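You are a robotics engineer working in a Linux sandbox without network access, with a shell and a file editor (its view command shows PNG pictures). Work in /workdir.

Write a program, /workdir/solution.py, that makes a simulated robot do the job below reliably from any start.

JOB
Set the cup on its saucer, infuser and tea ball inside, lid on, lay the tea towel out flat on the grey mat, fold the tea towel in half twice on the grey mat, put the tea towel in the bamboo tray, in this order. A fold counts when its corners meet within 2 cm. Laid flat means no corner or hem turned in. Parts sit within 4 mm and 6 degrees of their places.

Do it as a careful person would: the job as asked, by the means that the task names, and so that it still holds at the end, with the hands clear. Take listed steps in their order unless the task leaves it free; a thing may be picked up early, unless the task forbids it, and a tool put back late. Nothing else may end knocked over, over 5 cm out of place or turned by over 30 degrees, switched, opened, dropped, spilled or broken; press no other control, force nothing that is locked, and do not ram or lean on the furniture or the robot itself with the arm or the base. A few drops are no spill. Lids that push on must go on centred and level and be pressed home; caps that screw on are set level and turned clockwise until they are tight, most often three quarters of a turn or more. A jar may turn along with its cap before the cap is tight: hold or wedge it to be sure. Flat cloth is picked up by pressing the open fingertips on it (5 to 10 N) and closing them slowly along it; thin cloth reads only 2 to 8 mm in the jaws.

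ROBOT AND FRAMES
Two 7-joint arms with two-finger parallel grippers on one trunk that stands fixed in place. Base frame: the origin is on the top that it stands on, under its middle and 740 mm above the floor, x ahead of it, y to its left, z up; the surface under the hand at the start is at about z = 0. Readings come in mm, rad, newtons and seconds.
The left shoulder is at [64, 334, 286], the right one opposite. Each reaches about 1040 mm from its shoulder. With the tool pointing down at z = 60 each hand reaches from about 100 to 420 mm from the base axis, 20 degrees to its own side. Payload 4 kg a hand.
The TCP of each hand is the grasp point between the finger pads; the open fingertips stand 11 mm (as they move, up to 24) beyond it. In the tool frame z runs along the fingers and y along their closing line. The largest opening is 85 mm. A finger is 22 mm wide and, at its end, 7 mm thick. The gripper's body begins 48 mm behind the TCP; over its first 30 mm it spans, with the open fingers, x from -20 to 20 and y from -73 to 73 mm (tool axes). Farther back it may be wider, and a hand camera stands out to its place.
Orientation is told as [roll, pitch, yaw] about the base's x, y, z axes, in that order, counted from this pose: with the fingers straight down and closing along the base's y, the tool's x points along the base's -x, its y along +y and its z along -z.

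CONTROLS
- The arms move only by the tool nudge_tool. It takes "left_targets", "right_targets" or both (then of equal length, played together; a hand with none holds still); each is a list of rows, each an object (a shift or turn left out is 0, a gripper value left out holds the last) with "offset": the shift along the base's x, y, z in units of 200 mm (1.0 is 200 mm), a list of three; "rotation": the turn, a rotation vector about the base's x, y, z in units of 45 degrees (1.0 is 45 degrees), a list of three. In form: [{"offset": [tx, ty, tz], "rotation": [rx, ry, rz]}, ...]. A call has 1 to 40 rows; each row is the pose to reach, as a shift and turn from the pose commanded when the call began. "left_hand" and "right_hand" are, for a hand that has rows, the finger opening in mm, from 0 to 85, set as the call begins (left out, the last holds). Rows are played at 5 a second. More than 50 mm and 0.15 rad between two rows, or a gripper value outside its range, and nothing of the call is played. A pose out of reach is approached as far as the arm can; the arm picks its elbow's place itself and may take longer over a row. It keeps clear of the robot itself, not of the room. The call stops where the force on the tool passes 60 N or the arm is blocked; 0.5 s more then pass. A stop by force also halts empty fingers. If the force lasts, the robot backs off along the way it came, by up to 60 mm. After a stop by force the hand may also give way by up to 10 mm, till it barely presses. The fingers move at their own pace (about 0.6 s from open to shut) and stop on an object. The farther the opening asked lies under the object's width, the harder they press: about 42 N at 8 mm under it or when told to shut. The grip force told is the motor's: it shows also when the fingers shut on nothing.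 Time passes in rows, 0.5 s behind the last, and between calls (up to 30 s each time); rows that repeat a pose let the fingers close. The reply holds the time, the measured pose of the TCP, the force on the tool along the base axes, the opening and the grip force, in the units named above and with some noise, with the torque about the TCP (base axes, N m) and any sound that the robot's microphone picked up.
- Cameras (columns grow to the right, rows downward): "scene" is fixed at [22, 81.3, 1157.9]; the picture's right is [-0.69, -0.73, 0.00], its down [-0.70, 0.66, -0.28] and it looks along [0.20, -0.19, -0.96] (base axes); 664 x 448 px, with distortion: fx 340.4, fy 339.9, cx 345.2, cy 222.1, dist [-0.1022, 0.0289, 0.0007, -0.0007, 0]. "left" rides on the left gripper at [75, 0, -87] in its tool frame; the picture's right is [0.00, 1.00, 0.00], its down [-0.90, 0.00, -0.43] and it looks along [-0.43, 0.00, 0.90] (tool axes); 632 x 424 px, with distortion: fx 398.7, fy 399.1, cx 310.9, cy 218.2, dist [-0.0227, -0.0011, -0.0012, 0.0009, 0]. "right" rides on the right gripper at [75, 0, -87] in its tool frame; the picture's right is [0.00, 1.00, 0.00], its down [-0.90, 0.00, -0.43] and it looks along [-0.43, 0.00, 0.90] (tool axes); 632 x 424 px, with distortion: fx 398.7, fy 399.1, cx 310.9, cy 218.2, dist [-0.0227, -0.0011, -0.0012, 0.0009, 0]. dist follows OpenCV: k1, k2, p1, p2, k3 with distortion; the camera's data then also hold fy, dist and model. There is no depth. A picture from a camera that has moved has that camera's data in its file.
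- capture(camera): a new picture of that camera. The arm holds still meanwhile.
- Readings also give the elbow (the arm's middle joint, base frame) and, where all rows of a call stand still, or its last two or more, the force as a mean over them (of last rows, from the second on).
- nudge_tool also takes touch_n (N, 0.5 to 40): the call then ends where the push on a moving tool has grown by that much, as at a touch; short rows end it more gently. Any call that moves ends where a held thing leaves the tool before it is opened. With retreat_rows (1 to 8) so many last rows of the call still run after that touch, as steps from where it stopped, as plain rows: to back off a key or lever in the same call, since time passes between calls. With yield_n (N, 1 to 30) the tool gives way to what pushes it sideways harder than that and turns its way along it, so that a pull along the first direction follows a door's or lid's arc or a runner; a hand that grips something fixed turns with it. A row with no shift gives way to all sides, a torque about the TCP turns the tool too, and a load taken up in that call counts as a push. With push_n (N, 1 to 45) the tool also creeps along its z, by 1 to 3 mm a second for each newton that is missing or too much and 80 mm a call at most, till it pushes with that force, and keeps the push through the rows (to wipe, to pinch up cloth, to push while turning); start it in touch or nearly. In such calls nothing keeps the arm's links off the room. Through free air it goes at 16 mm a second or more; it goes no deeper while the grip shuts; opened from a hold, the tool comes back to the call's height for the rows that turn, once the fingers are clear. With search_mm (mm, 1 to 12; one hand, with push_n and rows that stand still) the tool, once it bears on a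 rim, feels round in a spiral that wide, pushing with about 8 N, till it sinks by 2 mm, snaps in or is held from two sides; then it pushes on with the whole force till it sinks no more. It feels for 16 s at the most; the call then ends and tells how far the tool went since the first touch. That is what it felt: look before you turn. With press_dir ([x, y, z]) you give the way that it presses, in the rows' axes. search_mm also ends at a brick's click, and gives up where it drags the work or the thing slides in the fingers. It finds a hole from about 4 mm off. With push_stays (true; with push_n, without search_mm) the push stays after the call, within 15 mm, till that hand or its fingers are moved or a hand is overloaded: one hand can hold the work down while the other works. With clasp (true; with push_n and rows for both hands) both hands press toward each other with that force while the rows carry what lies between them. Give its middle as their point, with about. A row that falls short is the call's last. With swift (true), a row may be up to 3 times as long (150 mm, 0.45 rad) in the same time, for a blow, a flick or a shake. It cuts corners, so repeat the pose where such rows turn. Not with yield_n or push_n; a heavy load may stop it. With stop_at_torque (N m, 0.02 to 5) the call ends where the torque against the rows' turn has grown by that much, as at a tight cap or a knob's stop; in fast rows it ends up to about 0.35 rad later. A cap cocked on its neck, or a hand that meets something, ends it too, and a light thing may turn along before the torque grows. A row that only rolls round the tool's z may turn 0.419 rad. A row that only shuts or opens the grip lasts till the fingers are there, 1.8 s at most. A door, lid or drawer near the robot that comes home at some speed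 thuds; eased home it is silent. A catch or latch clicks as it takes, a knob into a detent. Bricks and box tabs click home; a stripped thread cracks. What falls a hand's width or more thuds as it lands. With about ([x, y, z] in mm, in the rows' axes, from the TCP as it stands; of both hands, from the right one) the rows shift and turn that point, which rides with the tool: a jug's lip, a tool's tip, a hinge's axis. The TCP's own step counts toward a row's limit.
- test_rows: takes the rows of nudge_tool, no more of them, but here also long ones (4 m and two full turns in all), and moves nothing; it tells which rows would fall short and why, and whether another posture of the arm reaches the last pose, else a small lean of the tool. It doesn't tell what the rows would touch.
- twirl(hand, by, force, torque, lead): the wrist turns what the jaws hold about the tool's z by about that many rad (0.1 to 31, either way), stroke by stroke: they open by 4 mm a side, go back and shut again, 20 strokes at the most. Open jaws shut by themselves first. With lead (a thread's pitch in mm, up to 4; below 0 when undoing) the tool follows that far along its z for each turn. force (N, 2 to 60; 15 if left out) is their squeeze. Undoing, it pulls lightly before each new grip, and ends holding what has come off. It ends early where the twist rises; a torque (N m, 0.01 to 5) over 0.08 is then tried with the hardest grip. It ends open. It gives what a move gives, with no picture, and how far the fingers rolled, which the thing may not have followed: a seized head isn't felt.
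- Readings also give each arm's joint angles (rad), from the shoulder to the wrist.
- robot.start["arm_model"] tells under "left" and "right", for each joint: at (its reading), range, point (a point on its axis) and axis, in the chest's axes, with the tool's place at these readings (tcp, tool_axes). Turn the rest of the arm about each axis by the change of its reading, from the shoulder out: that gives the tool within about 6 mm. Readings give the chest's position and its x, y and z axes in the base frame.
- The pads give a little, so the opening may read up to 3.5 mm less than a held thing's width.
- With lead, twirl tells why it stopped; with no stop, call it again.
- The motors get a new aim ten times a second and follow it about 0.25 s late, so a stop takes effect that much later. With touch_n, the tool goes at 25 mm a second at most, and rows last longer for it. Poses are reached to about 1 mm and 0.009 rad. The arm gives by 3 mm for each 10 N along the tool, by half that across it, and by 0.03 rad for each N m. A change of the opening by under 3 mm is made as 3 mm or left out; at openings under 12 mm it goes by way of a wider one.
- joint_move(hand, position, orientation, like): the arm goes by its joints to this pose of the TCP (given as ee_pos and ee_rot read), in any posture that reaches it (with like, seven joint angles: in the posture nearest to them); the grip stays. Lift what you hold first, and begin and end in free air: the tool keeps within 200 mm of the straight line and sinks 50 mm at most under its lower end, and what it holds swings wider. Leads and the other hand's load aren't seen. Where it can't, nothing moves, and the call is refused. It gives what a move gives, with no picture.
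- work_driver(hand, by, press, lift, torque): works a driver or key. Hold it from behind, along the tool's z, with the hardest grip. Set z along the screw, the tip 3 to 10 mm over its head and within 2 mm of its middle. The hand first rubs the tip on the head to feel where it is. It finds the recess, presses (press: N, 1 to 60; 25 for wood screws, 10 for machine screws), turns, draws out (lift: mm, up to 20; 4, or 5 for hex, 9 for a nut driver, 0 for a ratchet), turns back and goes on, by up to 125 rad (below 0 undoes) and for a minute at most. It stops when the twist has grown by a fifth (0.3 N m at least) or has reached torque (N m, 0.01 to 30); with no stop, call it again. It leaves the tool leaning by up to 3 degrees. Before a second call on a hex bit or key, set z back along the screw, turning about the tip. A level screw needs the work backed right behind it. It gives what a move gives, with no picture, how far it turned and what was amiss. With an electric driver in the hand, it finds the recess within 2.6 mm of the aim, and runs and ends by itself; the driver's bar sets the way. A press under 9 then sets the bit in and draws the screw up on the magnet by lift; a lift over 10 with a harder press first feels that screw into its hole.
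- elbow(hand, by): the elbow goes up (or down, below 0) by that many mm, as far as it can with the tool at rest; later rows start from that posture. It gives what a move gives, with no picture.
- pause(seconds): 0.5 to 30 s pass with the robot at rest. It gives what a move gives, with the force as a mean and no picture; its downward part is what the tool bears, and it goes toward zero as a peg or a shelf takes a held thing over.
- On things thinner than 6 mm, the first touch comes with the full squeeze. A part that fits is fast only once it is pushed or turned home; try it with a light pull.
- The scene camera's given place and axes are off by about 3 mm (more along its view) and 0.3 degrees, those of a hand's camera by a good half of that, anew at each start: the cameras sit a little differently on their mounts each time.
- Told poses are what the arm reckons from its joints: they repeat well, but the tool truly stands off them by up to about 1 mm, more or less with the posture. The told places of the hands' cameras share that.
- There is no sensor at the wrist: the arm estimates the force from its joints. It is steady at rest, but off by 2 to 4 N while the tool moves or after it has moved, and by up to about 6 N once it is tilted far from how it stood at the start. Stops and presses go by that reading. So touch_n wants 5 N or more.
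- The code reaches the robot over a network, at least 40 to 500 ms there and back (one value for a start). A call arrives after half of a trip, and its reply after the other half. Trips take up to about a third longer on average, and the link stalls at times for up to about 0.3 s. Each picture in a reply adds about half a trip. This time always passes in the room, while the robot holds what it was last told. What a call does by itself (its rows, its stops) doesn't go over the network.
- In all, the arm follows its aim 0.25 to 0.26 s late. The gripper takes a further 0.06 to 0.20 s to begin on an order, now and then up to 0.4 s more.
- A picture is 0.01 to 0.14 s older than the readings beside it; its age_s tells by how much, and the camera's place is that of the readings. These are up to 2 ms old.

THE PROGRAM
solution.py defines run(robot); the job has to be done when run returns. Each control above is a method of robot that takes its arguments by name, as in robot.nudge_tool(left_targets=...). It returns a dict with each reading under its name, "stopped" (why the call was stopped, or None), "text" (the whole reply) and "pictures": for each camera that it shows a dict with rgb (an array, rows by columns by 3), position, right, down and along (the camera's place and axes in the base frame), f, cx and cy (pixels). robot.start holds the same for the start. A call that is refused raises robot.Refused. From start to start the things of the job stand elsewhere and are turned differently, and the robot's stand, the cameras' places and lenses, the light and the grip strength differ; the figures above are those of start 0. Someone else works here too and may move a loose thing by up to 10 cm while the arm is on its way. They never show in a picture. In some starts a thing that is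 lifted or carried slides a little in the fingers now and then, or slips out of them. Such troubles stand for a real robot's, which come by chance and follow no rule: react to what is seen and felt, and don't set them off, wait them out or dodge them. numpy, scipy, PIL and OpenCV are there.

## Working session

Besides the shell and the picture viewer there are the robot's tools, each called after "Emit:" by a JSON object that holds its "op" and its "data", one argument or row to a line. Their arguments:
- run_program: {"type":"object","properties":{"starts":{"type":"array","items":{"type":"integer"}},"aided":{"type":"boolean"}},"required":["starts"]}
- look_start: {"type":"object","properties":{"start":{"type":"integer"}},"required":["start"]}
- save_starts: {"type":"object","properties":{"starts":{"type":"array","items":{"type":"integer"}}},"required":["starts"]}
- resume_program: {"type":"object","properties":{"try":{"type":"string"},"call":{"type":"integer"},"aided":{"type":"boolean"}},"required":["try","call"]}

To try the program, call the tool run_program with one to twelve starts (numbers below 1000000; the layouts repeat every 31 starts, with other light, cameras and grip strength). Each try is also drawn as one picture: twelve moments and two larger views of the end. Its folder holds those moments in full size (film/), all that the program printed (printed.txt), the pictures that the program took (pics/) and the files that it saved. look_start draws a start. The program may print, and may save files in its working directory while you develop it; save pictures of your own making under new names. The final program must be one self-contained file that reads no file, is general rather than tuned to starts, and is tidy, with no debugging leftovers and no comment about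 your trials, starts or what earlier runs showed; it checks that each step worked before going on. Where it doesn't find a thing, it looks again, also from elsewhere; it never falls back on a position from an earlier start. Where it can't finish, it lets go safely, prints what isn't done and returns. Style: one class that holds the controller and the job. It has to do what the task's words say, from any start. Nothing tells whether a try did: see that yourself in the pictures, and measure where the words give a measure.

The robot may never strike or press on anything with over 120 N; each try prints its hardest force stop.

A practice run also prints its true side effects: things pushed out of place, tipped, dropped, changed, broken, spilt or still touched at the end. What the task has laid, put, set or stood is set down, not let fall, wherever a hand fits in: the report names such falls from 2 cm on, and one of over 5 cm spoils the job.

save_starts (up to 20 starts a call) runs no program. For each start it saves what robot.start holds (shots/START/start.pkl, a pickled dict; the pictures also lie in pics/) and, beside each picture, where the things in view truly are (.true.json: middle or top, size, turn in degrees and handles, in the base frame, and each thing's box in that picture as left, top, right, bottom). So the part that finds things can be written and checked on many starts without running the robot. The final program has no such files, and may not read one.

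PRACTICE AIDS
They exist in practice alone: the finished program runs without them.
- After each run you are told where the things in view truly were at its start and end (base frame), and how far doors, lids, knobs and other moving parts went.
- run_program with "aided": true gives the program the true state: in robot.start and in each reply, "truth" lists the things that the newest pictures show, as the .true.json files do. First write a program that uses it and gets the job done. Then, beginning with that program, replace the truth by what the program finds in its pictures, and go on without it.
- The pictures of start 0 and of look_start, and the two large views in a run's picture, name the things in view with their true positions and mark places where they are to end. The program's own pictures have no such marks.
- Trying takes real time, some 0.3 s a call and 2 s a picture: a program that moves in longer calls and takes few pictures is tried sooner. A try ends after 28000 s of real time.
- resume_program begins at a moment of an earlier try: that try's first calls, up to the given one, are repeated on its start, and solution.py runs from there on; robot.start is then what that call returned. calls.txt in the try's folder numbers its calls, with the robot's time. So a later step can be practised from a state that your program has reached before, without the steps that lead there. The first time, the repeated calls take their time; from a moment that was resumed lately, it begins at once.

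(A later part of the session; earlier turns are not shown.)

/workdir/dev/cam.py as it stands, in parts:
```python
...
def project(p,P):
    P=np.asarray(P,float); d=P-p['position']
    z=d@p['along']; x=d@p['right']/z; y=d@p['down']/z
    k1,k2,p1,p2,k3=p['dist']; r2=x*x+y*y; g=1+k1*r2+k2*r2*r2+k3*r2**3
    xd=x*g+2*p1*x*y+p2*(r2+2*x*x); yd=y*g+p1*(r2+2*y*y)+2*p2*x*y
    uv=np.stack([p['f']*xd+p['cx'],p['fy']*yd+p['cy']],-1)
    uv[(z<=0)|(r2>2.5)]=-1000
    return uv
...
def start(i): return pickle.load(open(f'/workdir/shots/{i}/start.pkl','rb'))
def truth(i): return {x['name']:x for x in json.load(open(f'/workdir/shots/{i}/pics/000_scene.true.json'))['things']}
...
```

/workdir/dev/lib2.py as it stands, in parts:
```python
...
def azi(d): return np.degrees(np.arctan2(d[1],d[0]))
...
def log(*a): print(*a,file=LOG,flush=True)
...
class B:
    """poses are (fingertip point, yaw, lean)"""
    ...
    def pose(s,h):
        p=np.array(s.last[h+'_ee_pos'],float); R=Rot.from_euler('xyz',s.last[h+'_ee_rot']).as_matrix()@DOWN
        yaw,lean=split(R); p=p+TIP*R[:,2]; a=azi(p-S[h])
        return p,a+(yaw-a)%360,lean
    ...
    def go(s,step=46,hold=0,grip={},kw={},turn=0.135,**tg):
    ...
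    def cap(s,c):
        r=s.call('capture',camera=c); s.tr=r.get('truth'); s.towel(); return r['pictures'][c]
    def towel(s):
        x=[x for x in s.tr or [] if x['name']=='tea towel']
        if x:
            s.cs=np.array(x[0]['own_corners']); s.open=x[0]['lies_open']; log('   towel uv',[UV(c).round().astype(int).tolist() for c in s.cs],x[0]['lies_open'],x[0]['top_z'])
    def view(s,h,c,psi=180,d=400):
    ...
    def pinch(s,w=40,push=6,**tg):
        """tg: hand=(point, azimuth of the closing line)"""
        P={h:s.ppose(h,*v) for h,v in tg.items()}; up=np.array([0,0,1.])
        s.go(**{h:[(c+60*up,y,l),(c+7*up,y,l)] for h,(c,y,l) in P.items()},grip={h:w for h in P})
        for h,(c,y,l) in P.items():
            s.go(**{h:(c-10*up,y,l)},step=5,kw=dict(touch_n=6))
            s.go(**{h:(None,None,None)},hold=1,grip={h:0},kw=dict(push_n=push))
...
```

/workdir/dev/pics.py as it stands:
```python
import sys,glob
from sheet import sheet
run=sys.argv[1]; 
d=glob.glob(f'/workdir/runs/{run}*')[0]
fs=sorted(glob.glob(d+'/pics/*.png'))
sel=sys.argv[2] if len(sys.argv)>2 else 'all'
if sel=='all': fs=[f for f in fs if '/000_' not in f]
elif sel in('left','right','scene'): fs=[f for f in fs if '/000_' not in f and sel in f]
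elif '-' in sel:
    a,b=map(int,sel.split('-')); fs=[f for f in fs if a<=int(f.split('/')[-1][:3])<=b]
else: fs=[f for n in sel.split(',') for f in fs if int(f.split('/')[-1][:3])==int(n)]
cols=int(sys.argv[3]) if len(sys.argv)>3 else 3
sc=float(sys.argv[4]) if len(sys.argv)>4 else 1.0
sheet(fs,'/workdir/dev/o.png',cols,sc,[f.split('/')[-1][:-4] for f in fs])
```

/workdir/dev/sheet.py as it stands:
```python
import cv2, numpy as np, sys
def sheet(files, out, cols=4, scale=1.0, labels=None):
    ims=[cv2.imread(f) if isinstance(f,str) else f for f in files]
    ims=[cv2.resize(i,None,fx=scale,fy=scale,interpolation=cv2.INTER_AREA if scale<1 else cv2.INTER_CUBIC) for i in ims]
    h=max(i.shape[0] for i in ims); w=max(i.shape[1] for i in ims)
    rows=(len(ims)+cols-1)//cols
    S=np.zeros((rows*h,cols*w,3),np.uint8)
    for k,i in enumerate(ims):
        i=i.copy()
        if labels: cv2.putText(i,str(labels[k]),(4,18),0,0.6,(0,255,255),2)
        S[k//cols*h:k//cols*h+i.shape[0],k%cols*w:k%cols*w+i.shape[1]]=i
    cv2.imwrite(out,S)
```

View /workdir/dev/o.png

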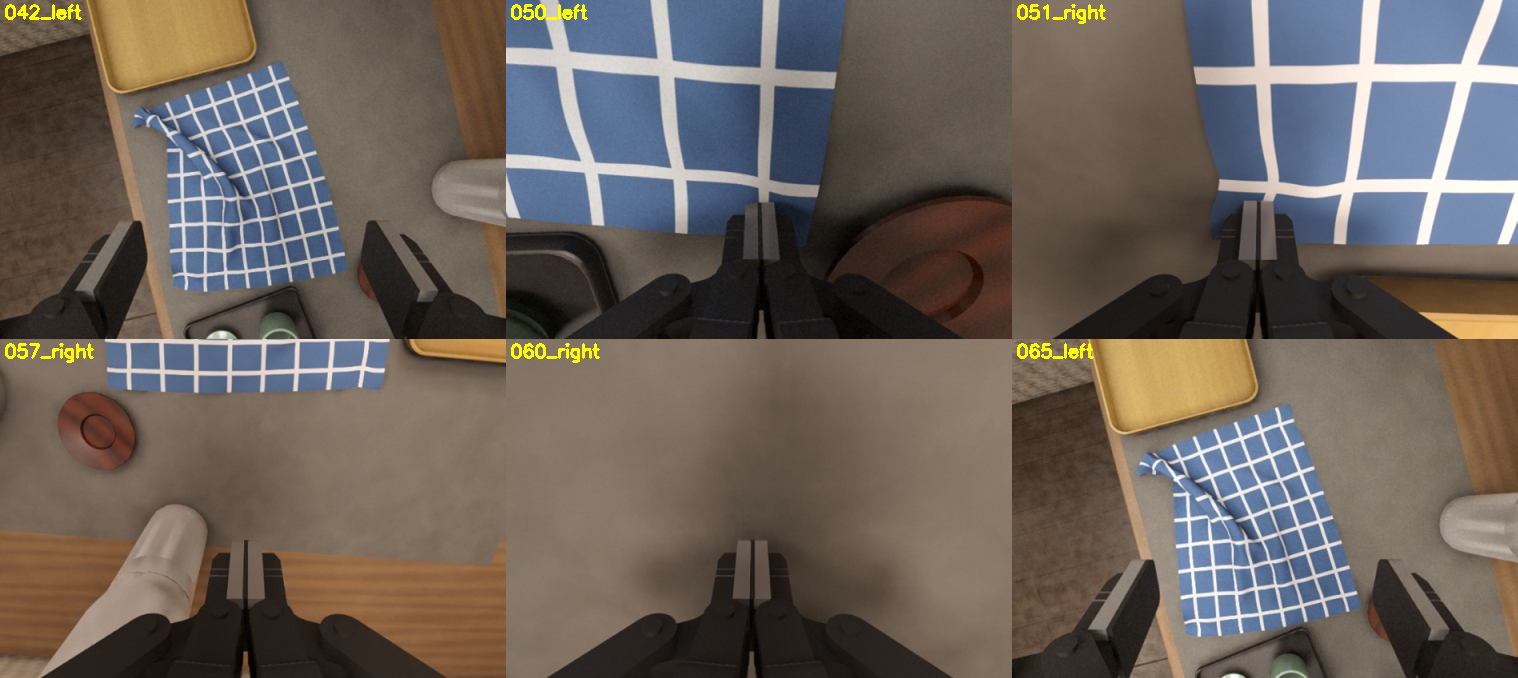

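```bash
cd /workdir/dev; cat > e5.py <<'E'
def run(robot):
    b=B(robot); b.cap('left')
    def trial(h,i,w,along,inn,mode,push=7):
        log('=====',h,i,w,along,inn,mode,push)
        j={1:2,3:0}[i]; k={1:0,3:2}[i]
        c=b.cs[i].copy(); n=(b.cs[k]-c)*[1,1,0]; n/=np.linalg.norm(n)
        if i==3: e=(b.cs[0]-c)*[1,1,0]; e/=np.linalg.norm(e); n=np.array([e[1],-e[0],0])*np.sign(np.array([e[1],-e[0],0])@n)
        else: e=np.array([n[1],-n[0],0]); e*=np.sign(e@(b.cs[j]-c))
        d={'n':n,'e':e,'d':n+e}[mode]
        b.pinch(**{h:(c+e*along+n*inn,azi(d))},w=w,push=push)
        p=b.pose(h)[0]
        b.go(**{h:(p+UP*30,None,None)}); b.cap(h)
        b.go(**{h:(p+UP*3,None,None)}); b.go(**{h:K},grip={h:w}); b.go(**{h:(p+UP*50,None,None)}); b.cap(h)
    trial('right',3,40,14,24,'n')
    trial('left',1,40,14,14,'n')
    trial('right',3,50,14,30,'n')
    trial('left',1,40,25,25,'d')
    trial('right',3,50,14,16,'n')
    trial('left',1,32,14,19,'n',10)
E
cat lib2.py e5.py > ../solution.py
cat > last.sh <<'E'
cd /workdir/dev; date; d=$(ls -d ../runs/* | tail -1); echo $d; grep -v "${1:-XXXX}" $d/log.txt | cut -c1-${4:-130}; python3 pics.py $(basename $d) all ${2:-3} ${3:-0.8}
E
```

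```text
(no output)
```

Emit:
{"op": "resume_program", "data": {
  "try": "005_start2",
  "call": 28,
  "aided": true
}}

```text
start 2: the program ran to its end; ended at 148 s after 55 calls; force stops 0; side effects: none; picture: runs/007_start2/film.png
truly, at the start (base frame, mm): wooden saucer middle [89.0, -151.0, 8.0], turned -84.0 degrees; tall tea cup middle [197.0, 22.0, 39.0], turned 53.0 degrees; tea infuser middle [124.0, 77.0, 29.0], turned 53.0 degrees; tea ball middle [182.0, 153.0, 16.0], turned 53.0 degrees; tea cup lid middle [255.0, 97.0, 19.0], turned 53.0 degrees; tea towel middle [506.0, -640.0, 26.0], its own corners [[569.0, -730.0, 1.0], [549.0, -663.0, 1.0], [432.0, -497.0, 1.0], [510.0, -682.0, 46.0]], 17% lying open; grey mat top [300.0, -223.0, 0.0], turned 135.0 degrees; towel basket top [617.0, -324.0, 4.0], turned 136.0 degrees; bamboo tray middle [617.0, -324.0, 14.0], turned 136.0 degrees
truly, at the end (base frame, mm): wooden saucer middle [89.0, -151.0, 8.0], turned -84.0 degrees; tall tea cup middle [197.0, 22.0, 39.0], turned 53.0 degrees; tea infuser middle [124.0, 77.0, 29.0], turned 53.0 degrees; tea ball middle [182.0, 153.0, 16.0], turned 53.0 degrees; tea cup lid middle [255.0, 97.0, 19.0], turned 53.0 degrees; tea towel middle [375.0, -143.0, 3.0], its own corners [[154.0, -87.0, 1.0], [376.0, 57.0, 1.0], [573.0, -185.0, 22.0], [366.0, -371.0, 2.0]], 94% lying open; grey mat top [300.0, -223.0, 0.0], turned 135.0 degrees; towel basket top [617.0, -324.0, 4.0], turned 136.0 degrees; black tray middle [189.0, 85.0, 7.0], turned 143.0 degrees; bamboo tray middle [617.0, -324.0, 14.0], turned 136.0 degrees
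```

```bash
bash /workdir/dev/last.sh '^#' 4 0.7 95
```

```text
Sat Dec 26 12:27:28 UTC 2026
../runs/007_start2
   towel uv [[185, 18, 1], [226, 307, 1], [490, 306, 5], [541, 47, 1]] 0.83 34.0
   towel uv [[185, 18, 1], [226, 307, 1], [490, 306, 5], [541, 47, 1]] 0.83 34.0
===== right 3 40 14 24 n 7
   right uv [525.2  70.7   7.5] yaw 140 lean [-0.  0.] F [-1.4, -0.8, 1.3] w 40.4 q [0.2, 0.6, 
   right uv [525.2  70.3   0.2] yaw 140 lean [-0.  0.] F [1.3, -1.4, 2.2] w 40.8 q [0.2, 0.6, 0
   right uv [525.1  70.8   1.7] yaw 140 lean [-0.  0.] F [-0.8, -0.3, 6.4] w 3.2 q [0.1, 0.6, 0
   right uv [525.4  70.   29.1] yaw 140 lean [-0.  0.] F [0.2, -2.0, 0.4] w 2.8 q [0.2, 0.6, 0.
   towel uv [[188, 16, 1], [226, 307, 1], [510, 305, 17], [540, 65, 14]] 0.83 43.0
   right uv [525.1  70.9   4.9] yaw 140 lean [-0.  0.] F [-0.1, -0.4, 2.8] w 2.8 q [0.2, 0.6, 0
   right uv [524.7  70.6   4.7] yaw 140 lean [-0.  0.] F [0.4, -0.3, 1.2] w 40.0 q [0.2, 0.6, 0
   right uv [525.   70.8  52.2] yaw 140 lean [-0.  0.] F [0.8, 0.4, 1.2] w 40.0 q [0.2, 0.5, 0.
   towel uv [[188, 16, 1], [226, 307, 1], [506, 307, 14], [540, 33, 1]] 0.86 30.0
===== left 1 40 14 14 n 7
   left uv [238.1 291.2   7. ] yaw 128 lean [-0. -0.] F [-2.1, 0.5, 1.2] w 40.4 q [0.8, 0.7, 0.
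   left uv [238.5 291.3   0.3] yaw 128 lean [-0. -0.] F [-1.0, 1.0, 2.4] w 40.4 q [0.8, 0.7, 0.
   left uv [239. 291.   2.] yaw 128 lean [0. 0.] F [-2.6, 1.7, 6.9] w 2.0 q [0.8, 0.7, 0.0, 1.9
   left uv [238.5 290.9  28.9] yaw 127 lean [0. 0.] F [-0.7, 0.1, -0.5] w 2.0 q [0.8, 0.6, 0.1,
   towel uv [[180, 33, 1], [222, 293, 28], [513, 308, 15], [537, 27, 1]] 0.86 40.0
   left uv [239.4 291.1   4.9] yaw 128 lean [0. 0.] F [-1.0, 1.3, 0.5] w 2.0 q [0.8, 0.7, 0.0, 
   left uv [239.1 291.    4.7] yaw 127 lean [-0.  0.] F [-1.1, 1.2, 0.5] w 40.0 q [0.8, 0.7, 0.
   left uv [238.8 291.6  52.3] yaw 127 lean [0. 0.] F [-0.5, 1.7, 0.1] w 40.0 q [0.8, 0.6, 0.0,
   towel uv [[180, 33, 1], [218, 310, 1], [513, 307, 15], [537, 27, 1]] 0.88 29.0
===== right 3 50 14 30 n 7
   right uv [524.2  56.7   6.1] yaw 134 lean [0. 0.] F [0.7, 0.8, 2.7] w 50.0 q [0.1, 0.6, 0.2,
   right uv [524.2  57.   -1.2] yaw 134 lean [0. 0.] F [0.9, 0.3, 2.9] w 50.0 q [0.1, 0.6, 0.2,
   right uv [524.5  57.8   1.7] yaw 134 lean [0. 0.] F [1.5, -0.2, 6.8] w 2.4 q [0.1, 0.6, 0.2,
   right uv [524.1  56.9  29.4] yaw 134 lean [-0.  0.] F [-0.7, 0.5, -0.7] w 2.0 q [0.2, 0.5, 0
   towel uv [[185, 25, 1], [218, 311, 2], [538, 282, 25], [530, 52, 17]] 0.89 44.0
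   right uv [524.   57.3   4.7] yaw 134 lean [-0.  0.] F [0.2, -1.3, 2.4] w 2.0 q [0.1, 0.6, 0.
   right uv [524.1  57.4   5. ] yaw 134 lean [-0.  0.] F [0.3, -1.3, 2.3] w 50.0 q [0.1, 0.6, 0
   right uv [524.1  58.3  51.5] yaw 134 lean [0. 0.] F [-0.2, -0.8, -0.7] w 50.0 q [0.2, 0.5, 0
   towel uv [[185, 25, 1], [218, 311, 2], [537, 284, 25], [538, 26, 2]] 0.9 25.0
===== left 1 40 25 25 d 7
   left uv [239.3 283.6   6.6] yaw 173 lean [0. 0.] F [-1.6, 1.5, 1.1] w 40.0 q [0.9, 0.7, 0.2,
   left uv [239.9 283.6   0.4] yaw 173 lean [0. 0.] F [-1.1, 1.0, 2.1] w 40.0 q [0.9, 0.7, 0.2,
   left uv [241.1 284.1   1.8] yaw 173 lean [ 0. -0.] F [-1.1, 1.4, 7.0] w 2.8 q [0.9, 0.7, 0.2
   left uv [239.6 282.8  28.6] yaw 173 lean [ 0. -0.] F [-1.1, 0.7, -0.6] w 2.8 q [0.9, 0.6, 0.
   towel uv [[177, 35, 1], [235, 288, 8], [540, 300, 17], [531, 21, 4]] 0.93 46.0
   left uv [241.9 285.3   4.9] yaw 173 lean [ 0. -0.] F [-0.5, 1.2, 0.5] w 2.8 q [0.9, 0.7, 0.2
   left uv [241.5 285.    4.8] yaw 173 lean [ 0. -0.] F [-0.8, 1.1, 0.8] w 39.6 q [0.9, 0.7, 0.
   left uv [241.  284.   51.9] yaw 173 lean [ 0. -0.] F [-1.2, 0.8, -0.1] w 39.6 q [0.9, 0.6, 0
   towel uv [[177, 35, 1], [234, 292, 1], [540, 300, 17], [531, 21, 4]] 0.94 21.0
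===== right 3 50 14 16 n 7
   right uv [517.2  36.7   7.1] yaw 133 lean [-0.  0.] F [0.5, 0.3, 2.2] w 50.0 q [0.1, 0.6, 0.
   right uv [517.7  37.5  -1.5] yaw 133 lean [-0.  0.] F [0.6, -1.1, 3.4] w 50.0 q [0.1, 0.6, 0
   right uv [518.7  38.3   1.7] yaw 133 lean [0. 0.] F [1.9, 0.3, 8.0] w 2.4 q [0.1, 0.6, 0.2, 
   right uv [517.5  37.2  28.5] yaw 133 lean [0. 0.] F [2.3, -0.7, 1.3] w 2.4 q [0.2, 0.5, 0.2,
   towel uv [[175, 33, 1], [233, 296, 1], [536, 274, 22], [530, 32, 14]] 0.92 42.0
   right uv [519.7  38.1   4.3] yaw 133 lean [0. 0.] F [-0.8, -1.3, 2.4] w 2.4 q [0.1, 0.6, 0.2
   right uv [519.4  38.    5.1] yaw 133 lean [0. 0.] F [-0.7, -1.0, 2.0] w 50.0 q [0.1, 0.6, 0.
   right uv [518.5  38.2  51.4] yaw 133 lean [ 0. -0.] F [-0.1, -1.0, 1.8] w 50.0 q [0.2, 0.5, 
   towel uv [[175, 33, 1], [233, 296, 1], [536, 274, 22], [527, -2, 1]] 0.95 22.0
===== left 1 32 14 19 n 10
   left uv [243.2 274.    6.5] yaw 122 lean [-0.  0.] F [-1.0, 1.3, 0.8] w 31.6 q [0.8, 0.7, -0
   left uv [243.1 273.6   1.5] yaw 122 lean [-0.  0.] F [-1.7, 1.2, 2.1] w 31.6 q [0.8, 0.7, -0
   left uv [245.  273.8   1.9] yaw 122 lean [ 0. -0.] F [-0.5, 1.0, 10.5] w 2.0 q [0.8, 0.7, -0
   left uv [243.  273.6  27.3] yaw 122 lean [0. 0.] F [-0.6, 0.8, 0.6] w 2.0 q [0.8, 0.7, -0.0,
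   MISS 5
   towel uv [[170, 47, 1], [216, 282, 3], [536, 276, 21], [521, -4, 2]] 0.91 42.0
   left uv [244.7 274.5   4.6] yaw 122 lean [0. 0.] F [-2.6, 0.8, 1.8] w 2.0 q [0.8, 0.7, -0.0,
   left uv [244.6 274.3   4.8] yaw 122 lean [0. 0.] F [-2.5, 0.7, 2.0] w 32.0 q [0.8, 0.7, -0.0
   left uv [245.2 273.8  52.3] yaw 122 lean [0. 0.] F [-1.9, 0.4, 0.1] w 32.0 q [0.8, 0.6, -0.0
   towel uv [[170, 47, 1], [226, 306, 1], [536, 274, 22], [521, -4, 2]] 0.94 22.0
```

View /workdir/dev/o.png

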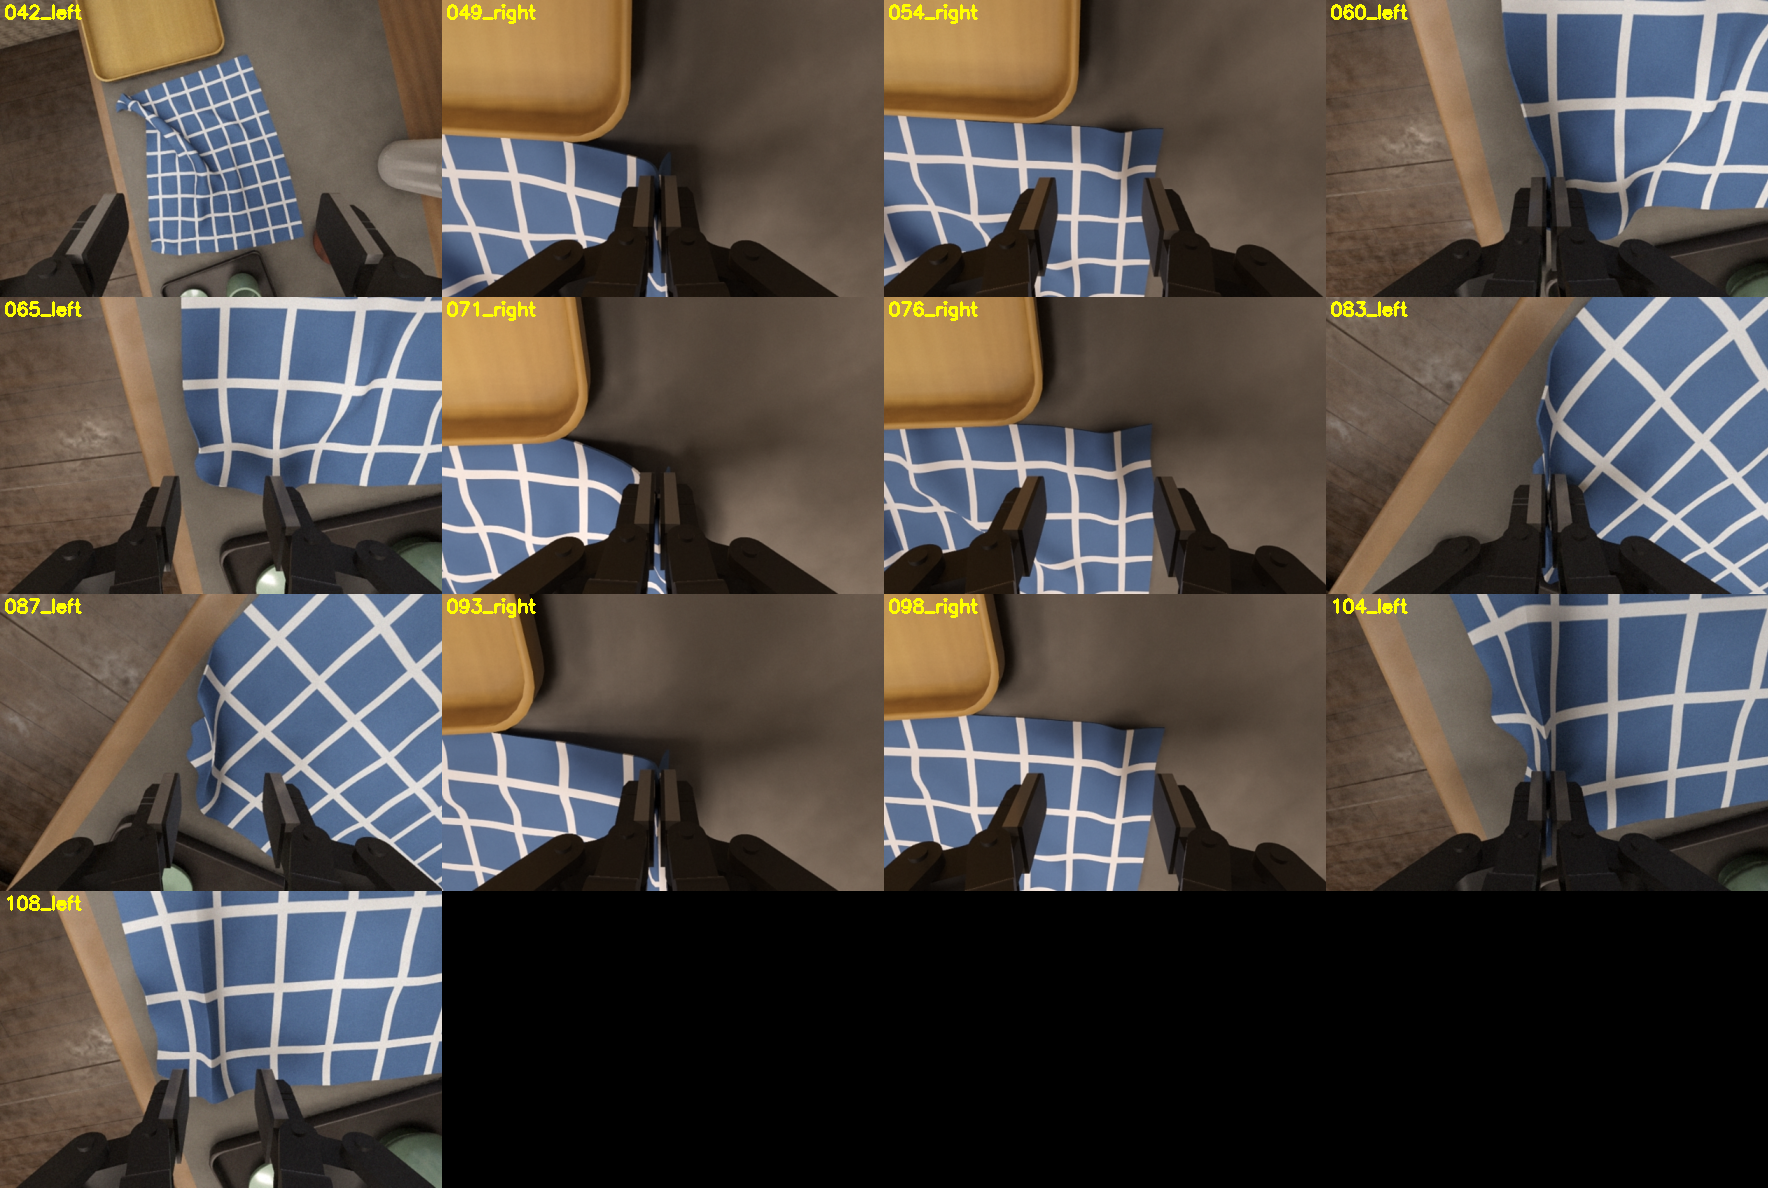

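```bash
cd /workdir/dev; cat > vis.py <<'E'
import numpy as np, cv2
from cam import project
LONG,SHORT=360.,300.
def top_view(pic,z=2.,half=420):
    c=pic['position']+pic['along']*(z-pic['position'][2])/pic['along'][2]
    org=np.round(c[:2])-half
    g=np.arange(0,2*half+1,4.)
    X,Y=np.meshgrid(org[0]+g,org[1]+g)
    uv=project(pic,np.stack([X,Y,np.full(X.shape,z)],-1)).astype(np.float32)
    i=np.arange(2*half,dtype=np.float32)/4; I,J=np.meshgrid(i,i)
    uv=cv2.remap(uv,I,J,cv2.INTER_LINEAR)
    return cv2.remap(pic['rgb'],uv[...,0],uv[...,1],cv2.INTER_LINEAR),org
def blueness(o):
    o=cv2.GaussianBlur(o.astype(np.float32),(0,0),0.8)
    return np.log((o[...,2]+10)/(o[...,0]+10))
def cloth(o):
    br=blueness(o); strong=br>0.33
    if strong.sum()<500: return None
    hi=np.median(br[strong])
    soft=np.clip((br-(hi-0.5))/0.4,0,1)
    m=cv2.morphologyEx((soft>0.35).astype(np.uint8),cv2.MORPH_OPEN,np.ones((3,3)))
    m=cv2.morphologyEx(m,cv2.MORPH_CLOSE,cv2.getStructuringElement(cv2.MORPH_ELLIPSE,(15,15)))
    c=max(cv2.findContours(m,cv2.RETR_EXTERNAL,cv2.CHAIN_APPROX_NONE)[0],key=cv2.contourArea)[:,0].astype(float)
    s=np.r_[0,np.cumsum(np.linalg.norm(np.diff(np.r_[c,c[:1]],axis=0),axis=1))]
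    t=np.arange(0,s[-1],1.); c=np.r_[c,c[:1]]
    c=np.c_[np.interp(t,s,c[:,0]),np.interp(t,s,c[:,1])]
    if cv2.contourArea(c.astype(np.float32),True)<0: c=c[::-1]
    return soft,c
def sample(img,P):
    P=P.astype(np.float32); return cv2.remap(img,P[...,0],P[...,1],cv2.INTER_LINEAR)
def cross(a,b): return a[...,0]*b[...,1]-a[...,1]*b[...,0]
def corners(soft,c):
    n=len(c); f=np.roll(c,-20,0)-c; b=np.roll(c,20,0)-c
    ang=np.degrees(np.arctan2(cross(f,b),(f*b).sum(1)))%360
    out=[]
    A,Bg=np.meshgrid(np.arange(2,46.),np.arange(2,42.))
    for i in np.flatnonzero(ang<125):
        if ang[i]>ang[np.arange(i-10,i+11)%n].min(): continue
        best=None
        for span in (22,42):
            fit=[]
            for sg in (1,-1):
                P=c[(i+sg*np.arange(4,span))%n]; m=P.mean(0); d=np.linalg.svd(P-m,full_matrices=False)[2][0]
                d=d*np.sign(d@(m-c[i])); fit.append((m,d,np.abs(cross(P-m,d)).max()))
            (m1,d1,r1),(m2,d2,r2)=fit
            if cross(d1,d2)<0.9 or max(r1,r2)>2.5: continue
            tip=m1+d1*cross(m2-m1,d2)/cross(d1,d2)
            if np.linalg.norm(tip-c[i])>6: continue
            for el,es in ((d1,d2),(d2,d1)):
                patch=1-sample(soft,tip+A[...,None]*el+Bg[...,None]*es)
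                T=np.maximum(np.clip(4.-np.abs(A-.08*LONG+.5),0,2),np.clip(3.6-np.abs(Bg-.08*SHORT+.5),0,2))
                sc=np.corrcoef(patch.ravel(),T.ravel())[0,1]
                if best is None or sc>best['score']: best=dict(tip=tip,long=el,short=es,score=sc,index=i)
        if best and np.isfinite(best['score']): out.append(best)
    return out
E
cat > t_corner.py <<'E'
from vis import *; from cam import *; from sheet import sheet
import glob,time
items=[(str(i),start(i)['pictures']['right'],np.array(truth(i)['tea towel']['own_corners'])) for i in range(31)]
ims=[];L=[]
for name,p,cs in items:
    t=time.time(); o,org=top_view(p,3); soft,c=cloth(o); K=corners(soft,c); t=time.time()-t
    im=o[:,:,::-1].copy(); cv2.polylines(im,[c.astype(np.int32)],True,(0,255,0),1)
    for q in cs: cv2.circle(im,tuple((q[:2]-org).astype(int)),5,(0,0,255),1)
    s=''
    for k in K:
        d=np.linalg.norm(cs[:,:2]-org-k['tip'],axis=1); s+=f" {k['score']:.2f}/{d.min():.0f}"
        if k['score']>.3:
            cv2.line(im,tuple(k['tip'].astype(int)),tuple((k['tip']+25*k['long']).astype(int)),(0,255,255),2)
            cv2.putText(im,f"{k['score']:.2f}",tuple(k['tip'].astype(int)),0,.5,(255,0,255),2)
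    print(name,round(t,2),s)
    m=c.mean(0).astype(int); ims.append(im[max(0,m[1]-170):m[1]+170,max(0,m[0]-150):m[0]+150][::-1]); L.append(name)
sheet(ims[:24],'o.png',6,1,L)
E
python3 t_corner.py
```

```text
0 0.07  0.14/8 -0.07/26 -0.06/61 0.34/5
1 0.03  0.08/46 0.37/78 0.29/40 0.61/7 0.23/11 0.09/3
2 0.02  0.39/49 0.04/67 0.13/33
3 0.03  0.35/35 -0.21/75 0.57/0 0.15/50 0.75/1
4 0.02  -0.07/72 0.21/66 0.00/10 0.02/21 -0.06/71 0.16/2
5 0.03  -0.01/33 0.15/76 -0.09/78 0.37/41 0.61/4
6 0.03  -0.03/90 0.39/68 0.32/3 0.20/40 0.19/47 0.13/43 0.22/2
7 0.03  0.33/41 0.39/77 0.25/1 0.45/25
8 0.03  -0.15/82 0.27/49 0.08/3 0.57/29 0.47/4
9 0.03  0.21/65 0.33/88 0.47/32 0.46/14 0.24/47
10 0.02  0.08/4 -0.07/5
11 0.03  -0.10/5 0.10/69 0.40/65 0.85/3 0.09/54
12 0.02  0.19/55 0.64/5 0.30/3 0.20/70
13 0.03  0.33/79
14 0.03  -0.04/41 -0.09/88 0.65/3 0.20/2 -0.16/35 -0.04/0
15 0.02  -0.01/27 0.23/24 0.21/14 0.53/15
16 0.02  0.25/8 0.08/42 0.34/30 0.79/5 0.09/63
17 0.03  0.67/52 0.21/86 0.02/1 -0.03/42
18 0.02  0.22/21 0.05/79 0.47/2 0.03/8 0.27/22 -0.03/61
19 0.03  0.19/58 0.08/72 0.06/37 0.65/4
20 0.02  0.05/7 0.08/50 0.31/86 0.16/73 0.15/4
21 0.03  0.06/24 0.07/77 0.34/2 0.25/40 -0.13/1
22 0.02  0.17/86 0.72/1
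23 0.03  0.13/51 0.06/47
24 0.02  0.30/4 0.04/85 0.01/44 0.08/21
25 0.03  0.32/78 0.10/2 0.31/73 0.23/4 -0.02/35 0.08/4
26 0.02  -0.01/74 0.12/2 0.05/42
27 0.03  -0.13/81 0.16/27 0.18/11 -0.02/6
28 0.02  -0.14/85 0.19/3 0.11/25 0.38/19 0.15/42
29 0.03  0.52/1 0.53/3 -0.03/7
30 0.02  -0.08/74 0.83/2 0.75/3
```

```bash
cd /workdir/dev; cat > site_truth.py <<'E'
def site_from_truth(things):
    T={x['name']:x for x in things}
    G=2.; X,Y=np.meshgrid(np.arange(-200,900,G),np.arange(-800,400,G))
    def box(c,yaw,a,b):
        t=np.radians(yaw); x=(X-c[0])*np.cos(t)+(Y-c[1])*np.sin(t); y=-(X-c[0])*np.sin(t)+(Y-c[1])*np.cos(t)
        return (abs(x)<a/2)&(abs(y)<b/2)
    free=box(T['grey mat']['top'],135,860,540)&~box(T['bamboo tray']['centre'],T['bamboo tray']['yaw'],240,240)
    c=np.mean([T[n]['centre'] for n in('tall tea cup','tea ball')],0)
    free&=~box(c,T['tall tea cup']['yaw'],200,200)
    s=T['wooden saucer']['centre']; free&=np.hypot(X-s[0],Y-s[1])>52; free&=np.hypot(X-60,Y+330)>60
    D=cv2.distanceTransform(free.astype(np.uint8),cv2.DIST_L2,5)*G
    best=None
    t=np.linspace(-1,1,19)
    E=np.r_[np.c_[t,t*0+1],np.c_[t,t*0-1],np.c_[t*0+1,t],np.c_[t*0-1,t]]*[150,180]
    for a in (-45,):
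        u=np.array([np.cos(np.radians(a)),np.sin(np.radians(a))]); v=np.array([-u[1],u[0]])
        C=np.stack(np.meshgrid(np.arange(280,430,3.),np.arange(-260,-60,3.)),-1).reshape(-1,2)
        P=C[:,None]+E[:,:1]*u+E[:,1:]*v
        d=D[((P[...,1]+800)/G).astype(int),((P[...,0]+200)/G).astype(int)]
        sc=-np.exp(-d/12).mean(1); k=sc.argmax()
        if best is None or sc[k]>best[0]: best=(sc[k],C[k],a,d[k].min())
    return best[1:]
E
python3 - <<'E'
from cam import *
exec(open('site_truth.py').read())
for i in range(31):
    T=truth(i); c,a,d=site_from_truth(T.values()); s=T['wooden saucer']['centre']
    print(i,'uv',round(Q*(c[0]-c[1])),round(Q*(c[0]+c[1])),'clear',round(d),'saucer',round(Q*(s[0]-s[1])),round(Q*(s[0]+s[1])),end=' | ')
E
```

```text
0 uv 409 93 clear 36 saucer 173 -4 | 1 uv 392 93 clear 16 saucer 177 -11 | 2 uv 375 84 clear 6 saucer 170 -44 | 3 uv 390 91 clear 32 saucer 157 3 | 4 uv 375 84 clear 6 saucer 169 -32 | 5 uv 392 93 clear 13 saucer 180 11 | 6 uv 369 91 clear 31 saucer 136 -41 | 7 uv 365 86 clear 17 saucer 146 -43 | 8 uv 384 93 clear 21 saucer 162 -13 | 9 uv 354 88 clear 11 saucer 143 -27 | 10 uv 373 91 clear 25 saucer 147 -21 | 11 uv 388 88 clear 36 saucer 151 -12 | 12 uv 380 88 clear 17 saucer 162 8 | 13 uv 378 91 clear 22 saucer 153 -42 | 14 uv 380 88 clear 18 saucer 161 -42 | 15 uv 392 93 clear 32 saucer 161 2 | 16 uv 371 93 clear 30 saucer 121 12 | 17 uv 363 93 clear 22 saucer 113 11 | 18 uv 382 91 clear 32 saucer 148 -41 | 19 uv 380 88 clear 16 saucer 163 4 | 20 uv 375 84 clear 21 saucer 154 -41 | 21 uv 403 91 clear 41 saucer 161 -4 | 22 uv 380 88 clear 25 saucer 153 -15 | 23 uv 388 88 clear 38 saucer 148 -40 | 24 uv 329 97 clear 8 saucer 120 40 | 25 uv 367 88 clear 35 saucer 120 11 | 26 uv 386 91 clear 18 saucer 165 -44 | 27 uv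 359 84 clear 10 saucer 148 -30 | 28 uv 380 88 clear 13 saucer 166 -39 | 29 uv 371 88 clear 6 saucer 165 0 | 30 uv 333 76 clear 0 saucer 148 -47 | 
```

```bash
cd /workdir/dev; sed -i 's/for a in (-45,):/for a in range(-70,-19,5):/; s/np.arange(280,430,3.),np.arange(-260,-60,3.)/np.arange(250,430,3.),np.arange(-280,-60,3.)/' site_truth.py; python3 - <<'E'
from cam import *
exec(open('site_truth.py').read())
for i in range(31):
    T=truth(i); c,a,d=site_from_truth(T.values()); s=T['wooden saucer']['centre']
    print(i,'uv',round(Q*(c[0]-c[1])),round(Q*(c[0]+c[1])),a,'clear',round(d),end=' | ')
E
```

```text
0 uv 411 91 -45 clear 38 | 1 uv 390 95 -40 clear 20 | 2 uv 375 93 -40 clear 16 | 3 uv 390 87 -45 clear 32 | 4 uv 377 91 -40 clear 16 | 5 uv 394 91 -40 clear 18 | 6 uv 368 91 -45 clear 31 | 7 uv 371 93 -40 clear 24 | 8 uv 385 91 -40 clear 30 | 9 uv 356 95 -40 clear 13 | 10 uv 377 91 -40 clear 30 | 11 uv 387 89 -45 clear 35 | 12 uv 381 95 -40 clear 24 | 13 uv 379 93 -40 clear 30 | 14 uv 377 91 -40 clear 25 | 15 uv 394 91 -45 clear 33 | 16 uv 371 89 -45 clear 28 | 17 uv 364 91 -45 clear 23 | 18 uv 383 89 -45 clear 34 | 19 uv 381 95 -40 clear 23 | 20 uv 377 91 -40 clear 20 | 21 uv 402 91 -45 clear 41 | 22 uv 381 95 -40 clear 34 | 23 uv 387 89 -45 clear 37 | 24 uv 334 108 -35 clear 14 | 25 uv 366 89 -45 clear 35 | 26 uv 385 91 -40 clear 29 | 27 uv 358 93 -40 clear 16 | 28 uv 379 93 -40 clear 21 | 29 uv 373 95 -40 clear 14 | 30 uv 341 93 -35 clear 13 | 
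```

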